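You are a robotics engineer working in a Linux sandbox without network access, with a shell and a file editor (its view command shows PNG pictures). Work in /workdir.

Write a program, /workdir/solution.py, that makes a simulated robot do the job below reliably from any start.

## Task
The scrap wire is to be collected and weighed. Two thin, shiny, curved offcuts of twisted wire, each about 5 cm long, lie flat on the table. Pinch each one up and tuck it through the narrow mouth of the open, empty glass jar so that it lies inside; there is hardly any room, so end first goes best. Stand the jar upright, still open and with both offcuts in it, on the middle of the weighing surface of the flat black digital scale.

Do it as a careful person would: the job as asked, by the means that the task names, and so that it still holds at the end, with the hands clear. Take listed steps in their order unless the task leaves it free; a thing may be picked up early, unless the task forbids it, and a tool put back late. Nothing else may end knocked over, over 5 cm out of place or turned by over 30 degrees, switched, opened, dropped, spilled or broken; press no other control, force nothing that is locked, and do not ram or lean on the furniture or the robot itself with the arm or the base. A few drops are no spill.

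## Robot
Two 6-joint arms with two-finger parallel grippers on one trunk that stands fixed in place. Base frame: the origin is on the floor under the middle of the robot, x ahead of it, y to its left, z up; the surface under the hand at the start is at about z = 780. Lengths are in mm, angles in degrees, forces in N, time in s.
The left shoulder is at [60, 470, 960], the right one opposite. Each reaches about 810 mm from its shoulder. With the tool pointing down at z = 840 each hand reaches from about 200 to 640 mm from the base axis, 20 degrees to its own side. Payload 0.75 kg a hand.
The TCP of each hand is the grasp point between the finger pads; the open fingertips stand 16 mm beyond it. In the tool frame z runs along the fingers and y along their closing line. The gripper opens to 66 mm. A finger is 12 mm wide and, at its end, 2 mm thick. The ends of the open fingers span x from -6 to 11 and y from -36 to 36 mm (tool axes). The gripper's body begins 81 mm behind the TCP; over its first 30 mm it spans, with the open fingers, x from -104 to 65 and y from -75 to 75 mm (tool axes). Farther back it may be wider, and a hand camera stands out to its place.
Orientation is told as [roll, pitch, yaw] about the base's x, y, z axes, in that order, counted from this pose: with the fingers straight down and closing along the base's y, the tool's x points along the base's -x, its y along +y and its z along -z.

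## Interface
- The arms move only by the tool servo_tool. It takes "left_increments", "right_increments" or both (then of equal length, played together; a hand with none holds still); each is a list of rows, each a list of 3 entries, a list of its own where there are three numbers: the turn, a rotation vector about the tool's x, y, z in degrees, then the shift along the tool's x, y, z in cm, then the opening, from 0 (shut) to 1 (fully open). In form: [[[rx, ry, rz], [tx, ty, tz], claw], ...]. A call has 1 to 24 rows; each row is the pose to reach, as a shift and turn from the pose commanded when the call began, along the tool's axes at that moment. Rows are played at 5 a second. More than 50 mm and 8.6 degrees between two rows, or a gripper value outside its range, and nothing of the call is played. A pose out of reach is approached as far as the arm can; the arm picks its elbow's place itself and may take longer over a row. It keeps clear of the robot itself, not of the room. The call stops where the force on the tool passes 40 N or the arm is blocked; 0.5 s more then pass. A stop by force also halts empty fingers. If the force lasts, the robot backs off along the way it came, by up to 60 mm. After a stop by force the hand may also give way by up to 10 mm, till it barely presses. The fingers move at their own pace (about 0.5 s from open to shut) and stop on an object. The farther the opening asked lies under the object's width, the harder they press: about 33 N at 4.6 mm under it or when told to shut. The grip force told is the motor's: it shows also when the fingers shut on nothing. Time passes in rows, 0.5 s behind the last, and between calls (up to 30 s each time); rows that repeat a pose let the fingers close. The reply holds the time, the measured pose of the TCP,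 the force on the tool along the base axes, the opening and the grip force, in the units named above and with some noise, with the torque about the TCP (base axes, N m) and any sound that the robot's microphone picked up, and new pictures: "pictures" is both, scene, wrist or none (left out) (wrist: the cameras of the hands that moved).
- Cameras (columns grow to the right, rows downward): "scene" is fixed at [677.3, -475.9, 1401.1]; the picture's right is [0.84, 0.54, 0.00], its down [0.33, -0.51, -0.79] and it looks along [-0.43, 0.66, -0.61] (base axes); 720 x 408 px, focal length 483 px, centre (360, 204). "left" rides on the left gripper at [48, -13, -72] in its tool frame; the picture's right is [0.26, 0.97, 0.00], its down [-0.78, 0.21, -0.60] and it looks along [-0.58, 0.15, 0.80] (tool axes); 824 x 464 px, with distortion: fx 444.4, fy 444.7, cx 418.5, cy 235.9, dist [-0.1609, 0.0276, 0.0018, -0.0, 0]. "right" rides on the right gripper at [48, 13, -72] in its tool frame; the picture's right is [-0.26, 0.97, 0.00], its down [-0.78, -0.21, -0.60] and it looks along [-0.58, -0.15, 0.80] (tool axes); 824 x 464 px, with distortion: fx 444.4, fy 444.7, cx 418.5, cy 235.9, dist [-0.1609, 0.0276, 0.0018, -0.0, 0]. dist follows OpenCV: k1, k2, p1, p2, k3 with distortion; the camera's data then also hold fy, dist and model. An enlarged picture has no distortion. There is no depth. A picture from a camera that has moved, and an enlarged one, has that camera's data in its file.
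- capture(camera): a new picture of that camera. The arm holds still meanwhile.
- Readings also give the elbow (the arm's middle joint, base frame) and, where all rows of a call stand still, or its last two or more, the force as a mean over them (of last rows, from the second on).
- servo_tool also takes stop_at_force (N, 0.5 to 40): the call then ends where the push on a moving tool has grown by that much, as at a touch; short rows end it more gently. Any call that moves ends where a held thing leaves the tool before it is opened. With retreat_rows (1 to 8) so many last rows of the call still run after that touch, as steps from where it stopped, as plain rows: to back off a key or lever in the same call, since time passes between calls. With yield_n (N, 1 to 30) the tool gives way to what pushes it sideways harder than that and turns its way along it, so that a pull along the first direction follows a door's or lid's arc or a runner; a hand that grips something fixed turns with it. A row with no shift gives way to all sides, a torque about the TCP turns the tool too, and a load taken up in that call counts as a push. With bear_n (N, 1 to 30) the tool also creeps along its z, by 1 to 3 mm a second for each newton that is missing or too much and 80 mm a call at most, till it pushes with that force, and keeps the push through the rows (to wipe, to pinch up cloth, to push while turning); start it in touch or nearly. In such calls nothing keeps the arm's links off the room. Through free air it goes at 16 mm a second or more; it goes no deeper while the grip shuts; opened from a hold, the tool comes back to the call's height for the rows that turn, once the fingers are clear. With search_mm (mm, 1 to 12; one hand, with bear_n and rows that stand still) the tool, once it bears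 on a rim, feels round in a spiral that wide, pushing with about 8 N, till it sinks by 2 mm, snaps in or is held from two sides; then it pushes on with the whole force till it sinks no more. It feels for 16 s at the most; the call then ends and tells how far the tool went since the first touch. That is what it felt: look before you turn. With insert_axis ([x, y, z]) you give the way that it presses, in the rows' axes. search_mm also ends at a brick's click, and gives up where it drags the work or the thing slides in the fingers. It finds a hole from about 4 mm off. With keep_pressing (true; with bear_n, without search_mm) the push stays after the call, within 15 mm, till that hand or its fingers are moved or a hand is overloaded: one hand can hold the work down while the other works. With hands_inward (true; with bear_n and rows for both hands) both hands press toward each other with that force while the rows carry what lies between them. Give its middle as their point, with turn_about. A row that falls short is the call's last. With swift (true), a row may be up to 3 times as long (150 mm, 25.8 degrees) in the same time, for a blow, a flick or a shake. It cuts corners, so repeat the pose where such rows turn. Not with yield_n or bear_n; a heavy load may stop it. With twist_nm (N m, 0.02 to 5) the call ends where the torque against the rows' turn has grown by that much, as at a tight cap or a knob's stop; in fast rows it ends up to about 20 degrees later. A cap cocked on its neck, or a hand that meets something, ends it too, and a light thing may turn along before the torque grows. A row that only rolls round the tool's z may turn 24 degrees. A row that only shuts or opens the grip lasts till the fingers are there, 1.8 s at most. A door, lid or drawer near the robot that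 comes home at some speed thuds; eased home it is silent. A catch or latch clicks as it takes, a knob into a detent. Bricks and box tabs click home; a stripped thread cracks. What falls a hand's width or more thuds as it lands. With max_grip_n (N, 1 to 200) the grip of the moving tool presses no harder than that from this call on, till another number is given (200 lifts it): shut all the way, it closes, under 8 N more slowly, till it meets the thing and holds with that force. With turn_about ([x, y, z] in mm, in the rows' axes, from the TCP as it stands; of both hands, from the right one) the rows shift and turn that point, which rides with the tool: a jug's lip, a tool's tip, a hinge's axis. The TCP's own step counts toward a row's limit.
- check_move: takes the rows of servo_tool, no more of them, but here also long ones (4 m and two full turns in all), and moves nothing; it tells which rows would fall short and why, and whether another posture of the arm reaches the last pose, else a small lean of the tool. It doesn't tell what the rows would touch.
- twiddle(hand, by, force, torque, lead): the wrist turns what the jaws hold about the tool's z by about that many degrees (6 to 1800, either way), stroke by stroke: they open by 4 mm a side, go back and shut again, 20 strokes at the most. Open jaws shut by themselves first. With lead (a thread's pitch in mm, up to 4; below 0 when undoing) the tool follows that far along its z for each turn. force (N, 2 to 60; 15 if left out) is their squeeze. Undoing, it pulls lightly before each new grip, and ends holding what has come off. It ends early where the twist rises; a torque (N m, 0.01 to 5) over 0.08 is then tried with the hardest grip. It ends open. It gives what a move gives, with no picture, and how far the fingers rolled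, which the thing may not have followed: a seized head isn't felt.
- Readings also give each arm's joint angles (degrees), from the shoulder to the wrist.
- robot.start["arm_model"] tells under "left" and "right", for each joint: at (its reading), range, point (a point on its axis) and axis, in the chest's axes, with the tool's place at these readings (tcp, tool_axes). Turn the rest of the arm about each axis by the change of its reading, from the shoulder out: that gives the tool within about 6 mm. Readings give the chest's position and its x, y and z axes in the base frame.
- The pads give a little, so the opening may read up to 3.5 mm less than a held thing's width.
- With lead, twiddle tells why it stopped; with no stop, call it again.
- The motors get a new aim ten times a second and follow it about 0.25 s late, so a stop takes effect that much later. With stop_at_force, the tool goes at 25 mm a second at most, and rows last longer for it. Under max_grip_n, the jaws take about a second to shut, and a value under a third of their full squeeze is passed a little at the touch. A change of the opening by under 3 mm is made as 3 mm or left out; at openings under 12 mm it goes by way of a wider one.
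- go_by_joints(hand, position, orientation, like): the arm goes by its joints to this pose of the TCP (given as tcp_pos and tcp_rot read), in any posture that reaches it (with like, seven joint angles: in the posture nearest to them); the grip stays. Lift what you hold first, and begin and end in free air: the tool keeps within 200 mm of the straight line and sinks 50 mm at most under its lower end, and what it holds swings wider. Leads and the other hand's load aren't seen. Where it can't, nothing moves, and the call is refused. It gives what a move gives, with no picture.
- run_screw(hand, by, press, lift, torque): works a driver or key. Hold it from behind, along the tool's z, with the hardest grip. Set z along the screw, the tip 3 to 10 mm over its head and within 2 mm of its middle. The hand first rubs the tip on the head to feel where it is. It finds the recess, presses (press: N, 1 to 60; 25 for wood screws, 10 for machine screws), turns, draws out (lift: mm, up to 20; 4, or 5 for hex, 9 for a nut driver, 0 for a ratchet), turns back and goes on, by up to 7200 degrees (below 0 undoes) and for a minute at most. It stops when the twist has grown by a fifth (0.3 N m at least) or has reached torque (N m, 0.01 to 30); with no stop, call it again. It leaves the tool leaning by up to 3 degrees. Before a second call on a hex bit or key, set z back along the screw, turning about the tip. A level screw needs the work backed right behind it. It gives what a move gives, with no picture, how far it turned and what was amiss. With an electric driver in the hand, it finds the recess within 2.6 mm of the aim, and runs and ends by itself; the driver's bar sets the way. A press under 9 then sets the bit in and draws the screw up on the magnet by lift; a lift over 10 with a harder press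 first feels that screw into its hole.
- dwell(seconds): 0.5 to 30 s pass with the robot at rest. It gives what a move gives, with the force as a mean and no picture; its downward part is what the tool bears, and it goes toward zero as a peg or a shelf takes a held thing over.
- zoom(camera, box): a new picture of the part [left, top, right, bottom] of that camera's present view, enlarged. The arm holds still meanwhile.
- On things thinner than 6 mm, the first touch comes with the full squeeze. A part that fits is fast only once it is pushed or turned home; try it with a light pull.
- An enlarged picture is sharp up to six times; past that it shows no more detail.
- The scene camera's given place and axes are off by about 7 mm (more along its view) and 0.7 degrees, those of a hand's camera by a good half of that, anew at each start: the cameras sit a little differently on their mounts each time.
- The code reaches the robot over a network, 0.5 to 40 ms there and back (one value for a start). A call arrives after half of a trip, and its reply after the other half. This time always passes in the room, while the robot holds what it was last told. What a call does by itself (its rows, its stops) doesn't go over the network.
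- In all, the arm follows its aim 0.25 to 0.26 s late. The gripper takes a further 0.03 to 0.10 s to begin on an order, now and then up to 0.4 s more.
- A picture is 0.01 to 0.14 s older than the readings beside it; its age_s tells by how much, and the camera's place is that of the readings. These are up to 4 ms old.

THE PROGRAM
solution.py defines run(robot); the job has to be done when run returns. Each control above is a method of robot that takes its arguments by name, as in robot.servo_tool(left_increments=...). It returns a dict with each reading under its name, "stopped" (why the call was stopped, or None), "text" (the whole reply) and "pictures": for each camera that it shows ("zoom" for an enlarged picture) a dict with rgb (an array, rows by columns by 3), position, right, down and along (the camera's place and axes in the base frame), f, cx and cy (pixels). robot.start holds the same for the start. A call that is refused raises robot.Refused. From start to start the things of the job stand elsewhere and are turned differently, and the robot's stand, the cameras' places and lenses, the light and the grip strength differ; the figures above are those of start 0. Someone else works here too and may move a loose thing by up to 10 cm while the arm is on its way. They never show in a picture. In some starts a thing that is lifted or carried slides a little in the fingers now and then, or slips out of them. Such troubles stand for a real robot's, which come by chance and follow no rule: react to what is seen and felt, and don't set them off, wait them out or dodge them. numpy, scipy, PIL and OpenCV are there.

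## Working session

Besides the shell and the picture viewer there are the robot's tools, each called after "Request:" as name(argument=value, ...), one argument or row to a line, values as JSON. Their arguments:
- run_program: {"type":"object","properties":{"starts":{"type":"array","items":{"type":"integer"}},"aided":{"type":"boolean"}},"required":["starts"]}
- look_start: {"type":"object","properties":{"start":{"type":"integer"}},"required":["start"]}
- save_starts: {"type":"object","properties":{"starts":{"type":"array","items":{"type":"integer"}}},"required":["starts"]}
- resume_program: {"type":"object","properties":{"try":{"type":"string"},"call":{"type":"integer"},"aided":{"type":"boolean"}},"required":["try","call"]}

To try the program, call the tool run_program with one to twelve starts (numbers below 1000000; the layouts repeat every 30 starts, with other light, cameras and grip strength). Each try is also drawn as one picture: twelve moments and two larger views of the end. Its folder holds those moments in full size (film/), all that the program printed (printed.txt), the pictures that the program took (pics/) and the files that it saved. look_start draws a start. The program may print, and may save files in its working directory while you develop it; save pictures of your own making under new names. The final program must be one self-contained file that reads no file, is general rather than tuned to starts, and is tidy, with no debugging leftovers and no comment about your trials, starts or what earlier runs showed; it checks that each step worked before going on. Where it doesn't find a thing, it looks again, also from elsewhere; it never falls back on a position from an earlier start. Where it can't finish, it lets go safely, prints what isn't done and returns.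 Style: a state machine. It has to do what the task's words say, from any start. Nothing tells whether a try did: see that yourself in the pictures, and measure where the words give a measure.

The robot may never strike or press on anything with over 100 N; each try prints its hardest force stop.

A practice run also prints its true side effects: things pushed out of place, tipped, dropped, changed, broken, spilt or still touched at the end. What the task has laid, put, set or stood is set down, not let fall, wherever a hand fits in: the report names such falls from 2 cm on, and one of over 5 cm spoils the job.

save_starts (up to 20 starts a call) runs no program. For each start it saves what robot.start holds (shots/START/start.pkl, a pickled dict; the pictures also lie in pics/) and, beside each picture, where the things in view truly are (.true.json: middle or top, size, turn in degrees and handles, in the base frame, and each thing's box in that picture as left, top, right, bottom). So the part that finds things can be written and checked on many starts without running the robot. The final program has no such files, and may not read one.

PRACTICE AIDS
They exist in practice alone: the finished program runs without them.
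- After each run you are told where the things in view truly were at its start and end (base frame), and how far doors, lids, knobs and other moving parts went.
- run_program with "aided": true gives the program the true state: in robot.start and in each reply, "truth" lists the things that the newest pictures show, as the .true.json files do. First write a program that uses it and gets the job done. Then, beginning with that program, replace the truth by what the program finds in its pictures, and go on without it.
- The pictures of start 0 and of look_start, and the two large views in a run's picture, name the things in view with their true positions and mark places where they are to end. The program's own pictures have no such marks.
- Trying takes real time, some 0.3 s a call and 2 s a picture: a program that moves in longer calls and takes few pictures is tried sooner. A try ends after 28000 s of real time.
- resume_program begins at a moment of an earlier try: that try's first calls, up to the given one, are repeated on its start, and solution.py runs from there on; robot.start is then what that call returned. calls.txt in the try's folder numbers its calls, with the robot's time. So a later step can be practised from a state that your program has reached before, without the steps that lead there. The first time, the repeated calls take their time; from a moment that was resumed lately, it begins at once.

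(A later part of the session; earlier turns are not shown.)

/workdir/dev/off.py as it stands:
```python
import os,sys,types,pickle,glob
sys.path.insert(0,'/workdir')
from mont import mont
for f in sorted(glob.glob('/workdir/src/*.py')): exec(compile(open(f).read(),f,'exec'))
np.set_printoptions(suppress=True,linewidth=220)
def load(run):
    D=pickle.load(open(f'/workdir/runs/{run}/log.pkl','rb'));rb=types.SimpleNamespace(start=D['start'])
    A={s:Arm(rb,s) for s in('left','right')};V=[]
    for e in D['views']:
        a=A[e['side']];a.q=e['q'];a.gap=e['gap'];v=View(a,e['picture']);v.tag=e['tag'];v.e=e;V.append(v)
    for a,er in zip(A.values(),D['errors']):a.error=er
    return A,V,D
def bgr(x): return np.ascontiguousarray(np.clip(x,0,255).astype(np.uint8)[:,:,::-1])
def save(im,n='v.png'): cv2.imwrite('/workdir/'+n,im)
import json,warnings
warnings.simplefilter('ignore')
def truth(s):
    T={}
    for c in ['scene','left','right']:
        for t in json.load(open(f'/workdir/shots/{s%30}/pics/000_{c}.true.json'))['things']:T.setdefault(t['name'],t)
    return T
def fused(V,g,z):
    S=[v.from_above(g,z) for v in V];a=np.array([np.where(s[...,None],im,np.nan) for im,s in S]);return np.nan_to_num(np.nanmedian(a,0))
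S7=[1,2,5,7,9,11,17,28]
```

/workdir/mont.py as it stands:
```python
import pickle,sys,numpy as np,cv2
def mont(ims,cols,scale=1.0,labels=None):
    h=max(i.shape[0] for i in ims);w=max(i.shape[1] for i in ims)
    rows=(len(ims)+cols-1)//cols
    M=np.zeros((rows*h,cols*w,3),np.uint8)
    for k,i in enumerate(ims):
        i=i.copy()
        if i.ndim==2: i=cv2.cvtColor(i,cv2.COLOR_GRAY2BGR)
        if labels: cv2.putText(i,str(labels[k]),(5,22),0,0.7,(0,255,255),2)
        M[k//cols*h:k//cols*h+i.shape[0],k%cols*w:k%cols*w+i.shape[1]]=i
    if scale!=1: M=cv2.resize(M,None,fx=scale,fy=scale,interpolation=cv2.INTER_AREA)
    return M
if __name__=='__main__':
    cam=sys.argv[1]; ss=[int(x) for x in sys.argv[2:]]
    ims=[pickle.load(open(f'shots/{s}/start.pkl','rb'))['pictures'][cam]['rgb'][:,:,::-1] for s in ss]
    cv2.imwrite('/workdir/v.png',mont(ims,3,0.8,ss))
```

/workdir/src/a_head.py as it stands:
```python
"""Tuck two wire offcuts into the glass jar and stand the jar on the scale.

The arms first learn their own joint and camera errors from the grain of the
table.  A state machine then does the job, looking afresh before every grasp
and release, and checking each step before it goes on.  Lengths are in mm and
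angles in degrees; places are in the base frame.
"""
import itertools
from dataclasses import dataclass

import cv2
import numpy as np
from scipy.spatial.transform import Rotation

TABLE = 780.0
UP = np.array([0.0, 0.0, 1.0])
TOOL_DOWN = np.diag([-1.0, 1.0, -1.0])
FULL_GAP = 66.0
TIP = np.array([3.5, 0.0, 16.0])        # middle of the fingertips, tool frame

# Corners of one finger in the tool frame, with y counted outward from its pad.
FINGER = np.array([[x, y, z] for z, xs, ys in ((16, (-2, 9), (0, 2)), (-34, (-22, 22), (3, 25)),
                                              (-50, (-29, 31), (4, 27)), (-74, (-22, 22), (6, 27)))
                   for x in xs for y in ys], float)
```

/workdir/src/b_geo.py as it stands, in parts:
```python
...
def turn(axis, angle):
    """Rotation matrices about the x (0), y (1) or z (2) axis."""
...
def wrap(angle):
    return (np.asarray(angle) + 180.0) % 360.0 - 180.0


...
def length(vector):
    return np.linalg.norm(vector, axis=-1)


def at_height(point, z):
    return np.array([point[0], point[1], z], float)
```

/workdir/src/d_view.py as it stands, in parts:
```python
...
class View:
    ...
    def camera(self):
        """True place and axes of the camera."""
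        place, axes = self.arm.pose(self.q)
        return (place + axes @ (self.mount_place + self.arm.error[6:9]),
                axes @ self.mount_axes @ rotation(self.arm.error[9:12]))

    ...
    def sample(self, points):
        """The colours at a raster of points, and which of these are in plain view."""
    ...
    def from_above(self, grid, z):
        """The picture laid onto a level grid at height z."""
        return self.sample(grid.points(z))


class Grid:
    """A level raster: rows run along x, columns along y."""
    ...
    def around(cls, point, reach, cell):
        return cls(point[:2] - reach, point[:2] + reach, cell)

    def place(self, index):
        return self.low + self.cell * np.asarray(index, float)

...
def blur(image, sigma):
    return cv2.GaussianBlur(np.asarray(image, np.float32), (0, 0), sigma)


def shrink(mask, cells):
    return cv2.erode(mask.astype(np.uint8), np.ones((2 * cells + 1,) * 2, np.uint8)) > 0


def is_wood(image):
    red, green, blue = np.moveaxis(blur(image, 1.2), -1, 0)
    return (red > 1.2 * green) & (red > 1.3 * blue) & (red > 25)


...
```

View /workdir/v.png

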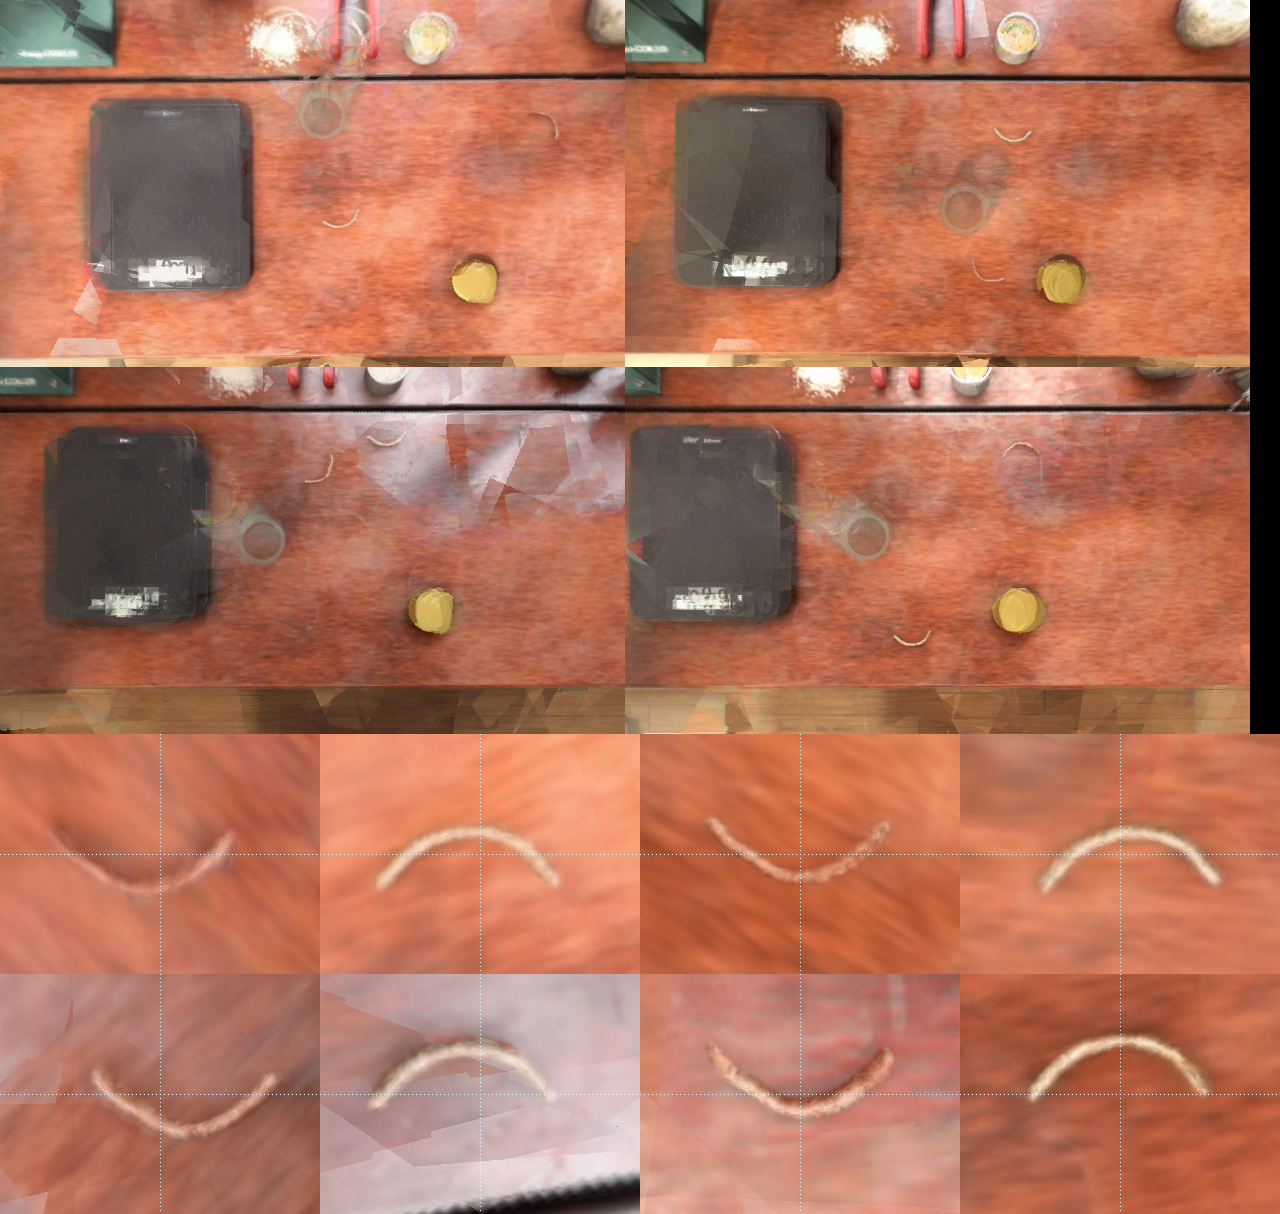

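```bash
cd /workdir; python3 - <<'E'
exec(open('/workdir/dev/off.py').read())
ims=[]
for s in (2,9,17,5):
    A,V,D=load(f'007_start{s}');T=truth(s)
    g=Grid.around(np.array(T['twisted copper offcut']['centre'],float),45,.5);r=[]
    for v in V:
        im,k=v.from_above(g,781.5)
        if k.mean()>.7:r.append(bgr(im))
    ims+=(r+[r[0]*0]*9)[:9]
for s in (2,9,17,28):
    A,V,D=load(f'007_start{s}');T=truth(s)
    g=Grid.around(np.array(T['empty bead jar']['centre'],float),45,.5);r=[]
    for v in V:
        im,k=v.from_above(g,860)
        if k.mean()>.7:r.append(bgr(im))
    ims+=(r+[r[0]*0]*9)[:9]
save(mont(ims,9))
E
```

```text
(no output)
```

View /workdir/v.png

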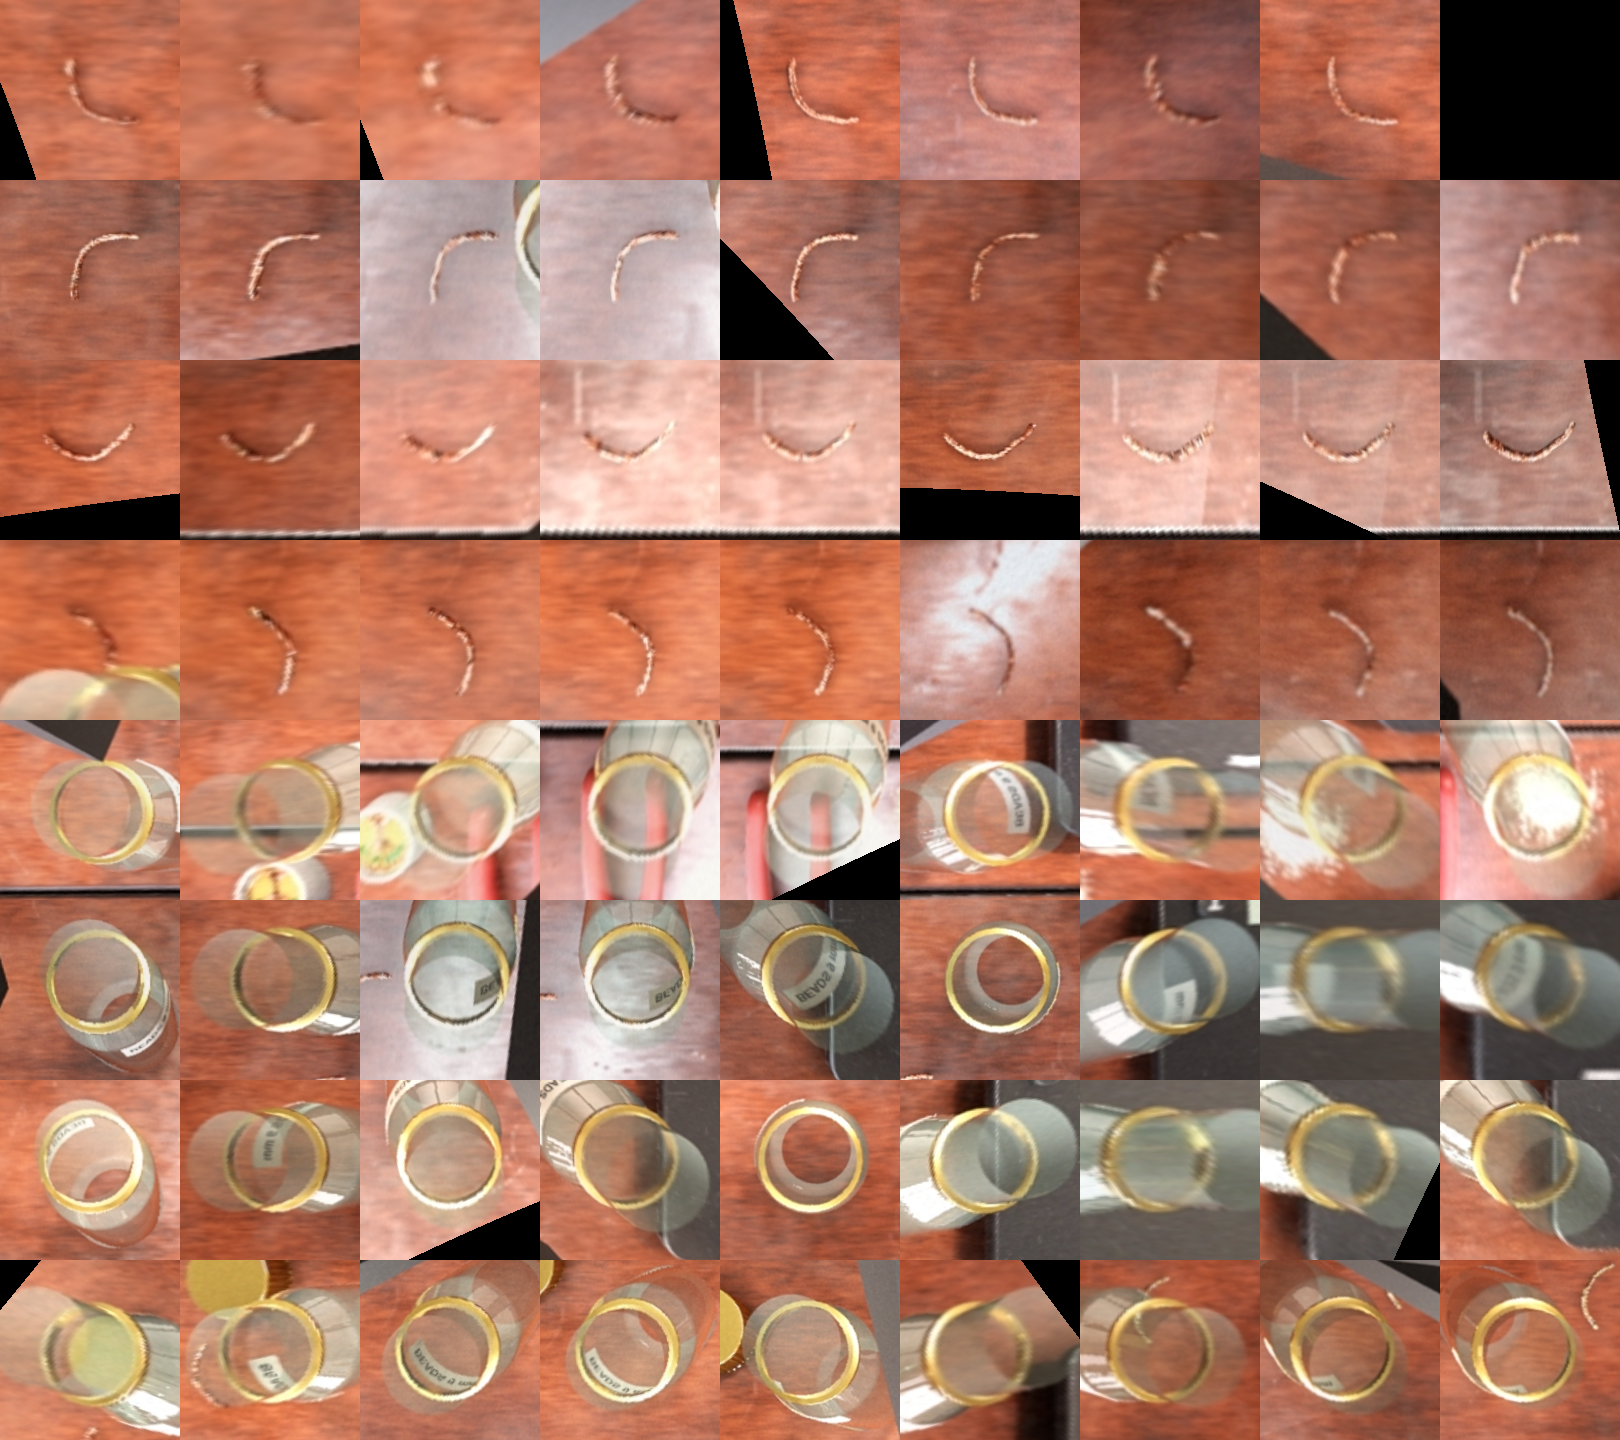

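```bash
cd /workdir; python3 - <<'E'
exec(open('/workdir/dev/off.py').read())
ims=[]
def gold(im):
    r,g,b=np.moveaxis(im,-1,0);return np.clip(((g-b)-0.9*np.abs(r-g))/(g+30),0,0.25)*4
for s in (2,9,17,28):
    A,V,D=load(f'007_start{s}');T=truth(s)
    c=np.array(T['bead scale']['centre'],float)
    ims.append(bgr(fused(V,Grid.around(c,125,.55),798)*1.2)[::-1,::-1])
    c=np.array(T['empty bead jar']['centre'],float);g=Grid.around(c,45,.5);best=[]
    for z in range(853,865):
        S=[v.from_above(g,z) for v in V];m=sum(gold(i)*k for i,k in S)/np.maximum(1,sum(k for i,k in S))
        for r in(23,23.5,24,24.5,25):
            d=length(np.moveaxis(np.indices((121,121)),0,-1)-60)*.5;K=(np.abs(d-r)<1.5).astype(np.float32);K/=K.sum()
            R=cv2.filter2D(m.astype(np.float32),-1,K);best.append((R.max().round(3),z,r,(g.place(np.unravel_index(R.argmax(),R.shape))-c[:2]).tolist()))
    print(max(best))
A,V,D=load('007_start9');c=np.array(truth(9)['bead scale']['centre'],float)
for v in V:
    im,k=v.from_above(Grid.around(c,125,.55),798)
    if k.mean()>.55 and len(ims)<8:ims.append(bgr(im*k[...,None])[::-1,::-1])
save(mont(ims,4))
E
```

```text
(np.float32(0.476), 858, 24, [0.5, 4.5])
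(np.float32(0.587), 858, 24.5, [-5.5, 4.0])
(np.float32(0.639), 858, 24.5, [-5.5, 0.0])
(np.float32(0.668), 858, 24, [0.5, -2.5])
```

View /workdir/v.png

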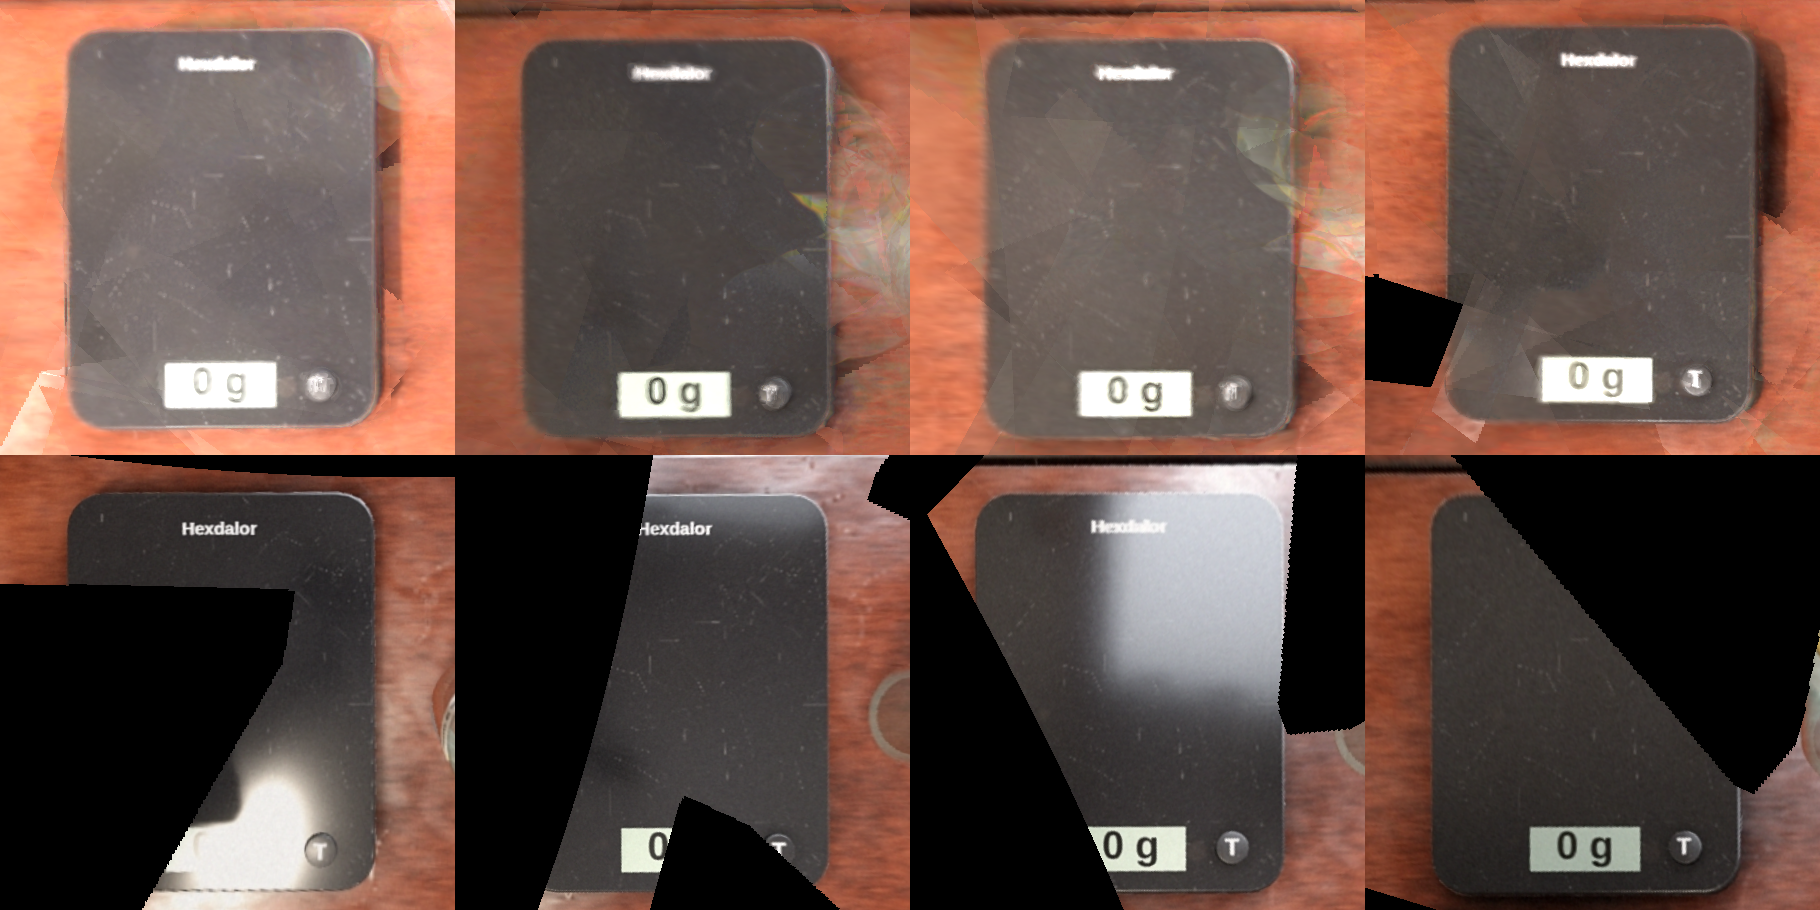

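```bash
cd /workdir; python3 - <<'E'
p='src/a_head.py';s=open(p).read()
s+='''WIRE_HALF, WIRE_BOW = 22.0, 14.0        # half chord and bow of an offcut
WIRE_Z = TABLE + 1.5
JAR_RADIUS, JAR_HEIGHT = 31.0, 93.0
MOUTH_RADIUS = 22.0
RING_RADIUS, RING_HEIGHT = 24.25, 78.0  # the gold ring at the foot of the jar's neck
LID_RADIUS, LID_HEIGHT = 26.0, 15.0
SCALE_HALF, SCALE_HEIGHT = np.array([110.0, 85.0]), 18.0
DISPLAY_HALF, DISPLAY_AT = np.array([12.0, 30.0]), -86.0
PAN_AT = 18.0                           # middle of the surface that the display leaves free

'''
open(p,'w').write(s)
E
cat > src/e_find.py <<'E'

# ---------------------------------------------------------- finding things

@dataclass
class Found:
    """A thing's place, which way its own x axis points, and how well it fits."""
    place: np.ndarray
    heading: float
    score: float

    def world(self, local):
        return self.place + np.asarray(local, float) @ turn(2, self.heading).T

    def local(self, points):
        return (points - self.place) @ turn(2, self.heading)


def evidence(views, grid, z, measure):
    """A measure of the pictures at height z, averaged with sharper views counting more."""
    total, weight = np.zeros(grid.shape, np.float32), np.zeros(grid.shape, np.float32)
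    points = grid.points(z)
    for view in views:
        image, seen = view.sample(points)
        if seen.any():
            eye = view.camera()[0]
            share = shrink(seen, 2) * (eye[2] - z) / length(points - eye)**3 * 1e5
            image[~seen] = np.median(image[seen], axis=0)
            total += share * measure(image, grid.cell)
            weight += share
    return total / (weight + 0.02)


def search(field, grid, z, pattern, reach, headings, count=1):
    """The best separate places of a pattern in a field."""
    cells = int(reach / grid.cell)
    offsets = Grid(-cells * grid.cell * np.ones(2), (cells + 0.5) * grid.cell * np.ones(2),
                   grid.cell).points(0.0)
    best, which = np.full(grid.shape, -9, np.float32), np.zeros(grid.shape)
    for heading in headings:
        on, off = (np.float32(part) for part in pattern(offsets @ turn(2, heading)))
        score = cv2.filter2D(field, -1, on / on.sum() - off / off.sum(),
                             borderType=cv2.BORDER_CONSTANT)
        which[score > best] = heading
        best = np.maximum(best, score)
    found = []
    for _ in range(count):
        i, j = np.unravel_index(best.argmax(), best.shape)
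        found.append(Found(at_height(grid.place((i, j)), z), which[i, j], float(best[i, j])))
        cv2.circle(best, (int(j), int(i)), int(20 / grid.cell), -9, -1)
    return found


def wire_curve(along):
    """Points of an offcut in its own frame, from one end (-1) to the other (1)."""
    along = np.asarray(along, float)
    return np.stack([WIRE_HALF * along, WIRE_BOW * (0.5 - along**2), 0 * along], -1)


WIRE = wire_curve(np.linspace(-1, 1, 13))


def wire_pattern(local):
    """The wire itself, against its flanks and where its ends would go on."""
    along = local[..., 0] / WIRE_HALF
    aside = (np.abs(local[..., 1] - wire_curve(along)[..., 1])
             / np.hypot(1, 2 * WIRE_BOW * along / WIRE_HALF))
    on = np.clip(1.8 - aside, 0, 1) * (np.abs(along) < 1)
    flanks = (aside > 3.2) & (aside < 6) & (np.abs(along) < 1)
    beyond = (aside < 2.5) & (np.abs(along) > 1.1) & (np.abs(along) < 1.3)
    return on, flanks + 3.0 * beyond


def sparkle(image, cell):
    """How far each spot stands out from the surface around it, from 0 to 1."""
    ground = cv2.medianBlur(image.astype(np.uint8), int(4.5 / cell) * 2 + 1)
    odd = blur(np.abs(np.log((image + 25) / (ground + 25.0))).mean(2), 0.7 / cell)
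    return odd**2 / (odd**2 + (0.03 + 1.5 * blur(np.minimum(odd, 0.1), 6 / cell))**2)


def find_wires(views, grid, count, z=WIRE_Z):
    """The likeliest offcuts that lie flat within a grid, best first."""
    field = evidence(views, grid, z, sparkle)
    wires = []
    for rough in search(field, grid, z, wire_pattern, 36, range(0, 360, 8), count):
        near = Grid.around(rough.place, 42, 0.5)
        field = evidence(views, near, z, sparkle)
        wires += search(field, near, z, wire_pattern, 36, rough.heading + np.arange(-8, 9, 2))
    return sorted(wires, key=lambda wire: -wire.score)


def gold(image, cell):
    red, green, blue = np.moveaxis(blur(image, 0.4 / cell), -1, 0)
    return np.clip(5 * (green - blue - 0.9 * np.abs(red - green)) / (green + 30), 0, 1)


def ring_pattern(local):
    aside = np.abs(length(local) - RING_RADIUS)
    return np.clip(2.2 - aside, 0, 1), (aside > 4) & (aside < 7)


def lid_pattern(local):
    radius = length(local)
    return radius < LID_RADIUS - 1, (radius > LID_RADIUS + 2) & (radius < LID_RADIUS + 8)


def find_jar(views, grid, floor=TABLE):
    """The upright jar, told by its gold ring; its place is the middle of its foot."""
    z = floor + RING_HEIGHT
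    jar, = search(evidence(views, grid, z, gold), grid, floor, ring_pattern, 33, [0])
    near = Grid.around(jar.place, 40, 0.4)
    return search(evidence(views, near, z, gold), near, floor, ring_pattern, 33, [0])[0]


def find_lid(views, grid):
    field = evidence(views, grid, TABLE + LID_HEIGHT, gold)
    return search(field, grid, TABLE, lid_pattern, 36, [0])[0]


def box_distance(local, half, corner=0.0):
    """Distance outside a rectangle with rounded corners; below zero inside it."""
    over = np.abs(local[..., :2]) - half + corner
    return length(np.maximum(over, 0)) + np.minimum(over.max(-1), 0) - corner


def find_scale(views, grid):
    """The scale's top; its x axis points away from the display."""
    z = TABLE + SCALE_HEIGHT

    def plate(area):
        return np.clip(1 - 2 * evidence(views, area, z, lambda image, _: is_wood(image)), 0, 1)

    def pattern(inner, outer):
        def bands(local):
            out = box_distance(local, SCALE_HALF, 20)
            return (out < 0) & (out > -inner), (out > 0) & (out < outer)
        return bands

    dark = evidence(views, grid, z, lambda image, _: ~is_wood(image))
    scale, = search(dark * plate(grid), grid, z, pattern(90, 20), 165, range(0, 180, 4))
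    near = Grid.around(scale.place, 160, 1.0)
    scale, = search(plate(near), near, z, pattern(8, 8), 150,
                    scale.heading + np.arange(-4, 4.1, 0.5))
    light = evidence(views, near, z, lambda image, _: image.mean(2))
    local = scale.local(near.points(z))
    ends = [light[box_distance(local - [sense * DISPLAY_AT, 0, 0], DISPLAY_HALF) < 0].mean()
            for sense in (1, -1)]
    scale.heading = float(wrap(scale.heading + 180 * np.argmax(ends)))
    return scale

E
cat > dev/t1.py <<'E'
exec(open('/workdir/dev/off.py').read())
import time
for s in S7:
    A,V,D=load(f'007_start{s}');T=truth(s);t0=time.time()
    W=find_wires(V,Grid((220,-380),(650,300),0.8),5);t1=time.time()
    G=Grid((220,-380),(650,480),1.5)
    jar=find_jar(V,G);lid=find_lid(V,G);t2=time.time();sc=find_scale(V,Grid((200,-200),(680,560),3))
    print(s,'t',round(t1-t0),round(t2-t1),round(time.time()-t2),'wires',[(w.place[:2].round().tolist(),round(w.score,2)) for w in W])
    print('    jar',(jar.place-T['empty bead jar']['centre'])[:2].round(1),round(jar.score,2),'lid',(lid.place-T['lid of the empty bead jar']['centre'])[:2],round(lid.score,2),'scale',(sc.world([PAN_AT,0,0])-T['bead scale pan']['top'])[:2].round(1),sc.heading,round(sc.score,2),'w',[(min(W,key=lambda w:length(w.place-T[n]['centre'])).place-T[n]['centre'])[:2].round(1) for n in('twisted copper offcut','twisted brass offcut')])
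E
python3 dev/t1.py
```

```text
1 t 3 1 1 wires [([277.0, -28.0], 0.68), ([482.0, -95.0], 0.58), ([563.0, -119.0], 0.4), ([563.0, -152.0], 0.4), ([564.0, -344.0], 0.38)]
    jar [3.9 2.8] 0.63 lid [5. 2.] 0.89 scale [4. 2.] 0.0 0.71 w [array([5.4, 1.3]), array([3.4, 1.3])]
2 t 3 1 1 wires [([395.0, 8.0], 0.62), ([514.0, -236.0], 0.51), ([561.0, -168.0], 0.36), ([571.0, 295.0], 0.35), ([561.0, -220.0], 0.35)]
    jar [0.7 4.5] 0.55 lid [2.  2.5] 0.74 scale [-1.  4.] 0.0 0.75 w [array([4.6, 2.5]), array([-0.3,  2.7])]
5 t 3 1 1 wires [([374.0, 1.0], 0.62), ([416.0, -76.0], 0.59), ([568.0, -129.0], 0.41), ([568.0, -156.0], 0.4), ([568.0, -183.0], 0.4)]
    jar [8.  1.5] 0.59 lid [9.5 2. ] 0.88 scale [10.  4.] 0.0 0.46 w [array([9.2, 2.7]), array([10.4,  1.7])]
7 t 3 1 1 wires [([331.0, -13.0], 0.67), ([497.0, -46.0], 0.64), ([558.0, -140.0], 0.39), ([559.0, -125.0], 0.39), ([559.0, -105.0], 0.38)]
    jar [ 2.3 -1.4] 0.69 lid [ 2. -1.] 0.85 scale [4. 0.] 0.0 0.56 w [array([ 0.9, -0.6]), array([ 0.8, -2.9])]
9 t 3 1 1 wires [([533.0, 33.0], 0.62), ([572.0, -46.0], 0.58), ([601.0, 68.0], 0.41), ([603.0, -137.0], 0.4), ([604.0, -187.0], 0.4)]
    jar [-5.2  3.6] 0.63 lid [-4.5  2. ] 0.87 scale [-6.  3.] 0.0 0.71 w [array([-6.2,  2.8]), array([-6. ,  3.4])]
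11 t 3 1 1 wires [([396.0, -107.0], 0.57), ([393.0, -187.0], 0.55), ([562.0, -207.0], 0.39), ([561.0, -185.0], 0.38), ([560.0, 16.0], 0.37)]
    jar [1.9 1.4] 0.57 lid [ 2.  -0.5] 0.95 scale [2. 3.] 0.0 0.61 w [array([ 2. , -1.4]), array([2.5, 1.8])]
17 t 3 1 1 wires [([333.0, 73.0], 0.74), ([560.0, -55.0], 0.58), ([601.0, 66.0], 0.41), ([601.0, 43.0], 0.41), ([601.0, 118.0], 0.4)]
    jar [-5.4  0. ] 0.65 lid [-4.5  0. ] 0.87 scale [-5.  2.] 0.0 0.57 w [array([-4. , -0.6]), array([-7.2, -0.9])]
28 t 3 1 1 wires [([342.0, 71.0], 0.65), ([388.0, -132.0], 0.55), ([557.0, -159.0], 0.4), ([557.0, -141.0], 0.4), ([570.0, -362.0], 0.34)]
    jar [ 0.5 -2.6] 0.72 lid [ 0.5 -2.5] 0.88 scale [ 1. -2.] 0.0 0.53 w [array([ 0., -4.]), array([ 0.7, -4.1])]
```

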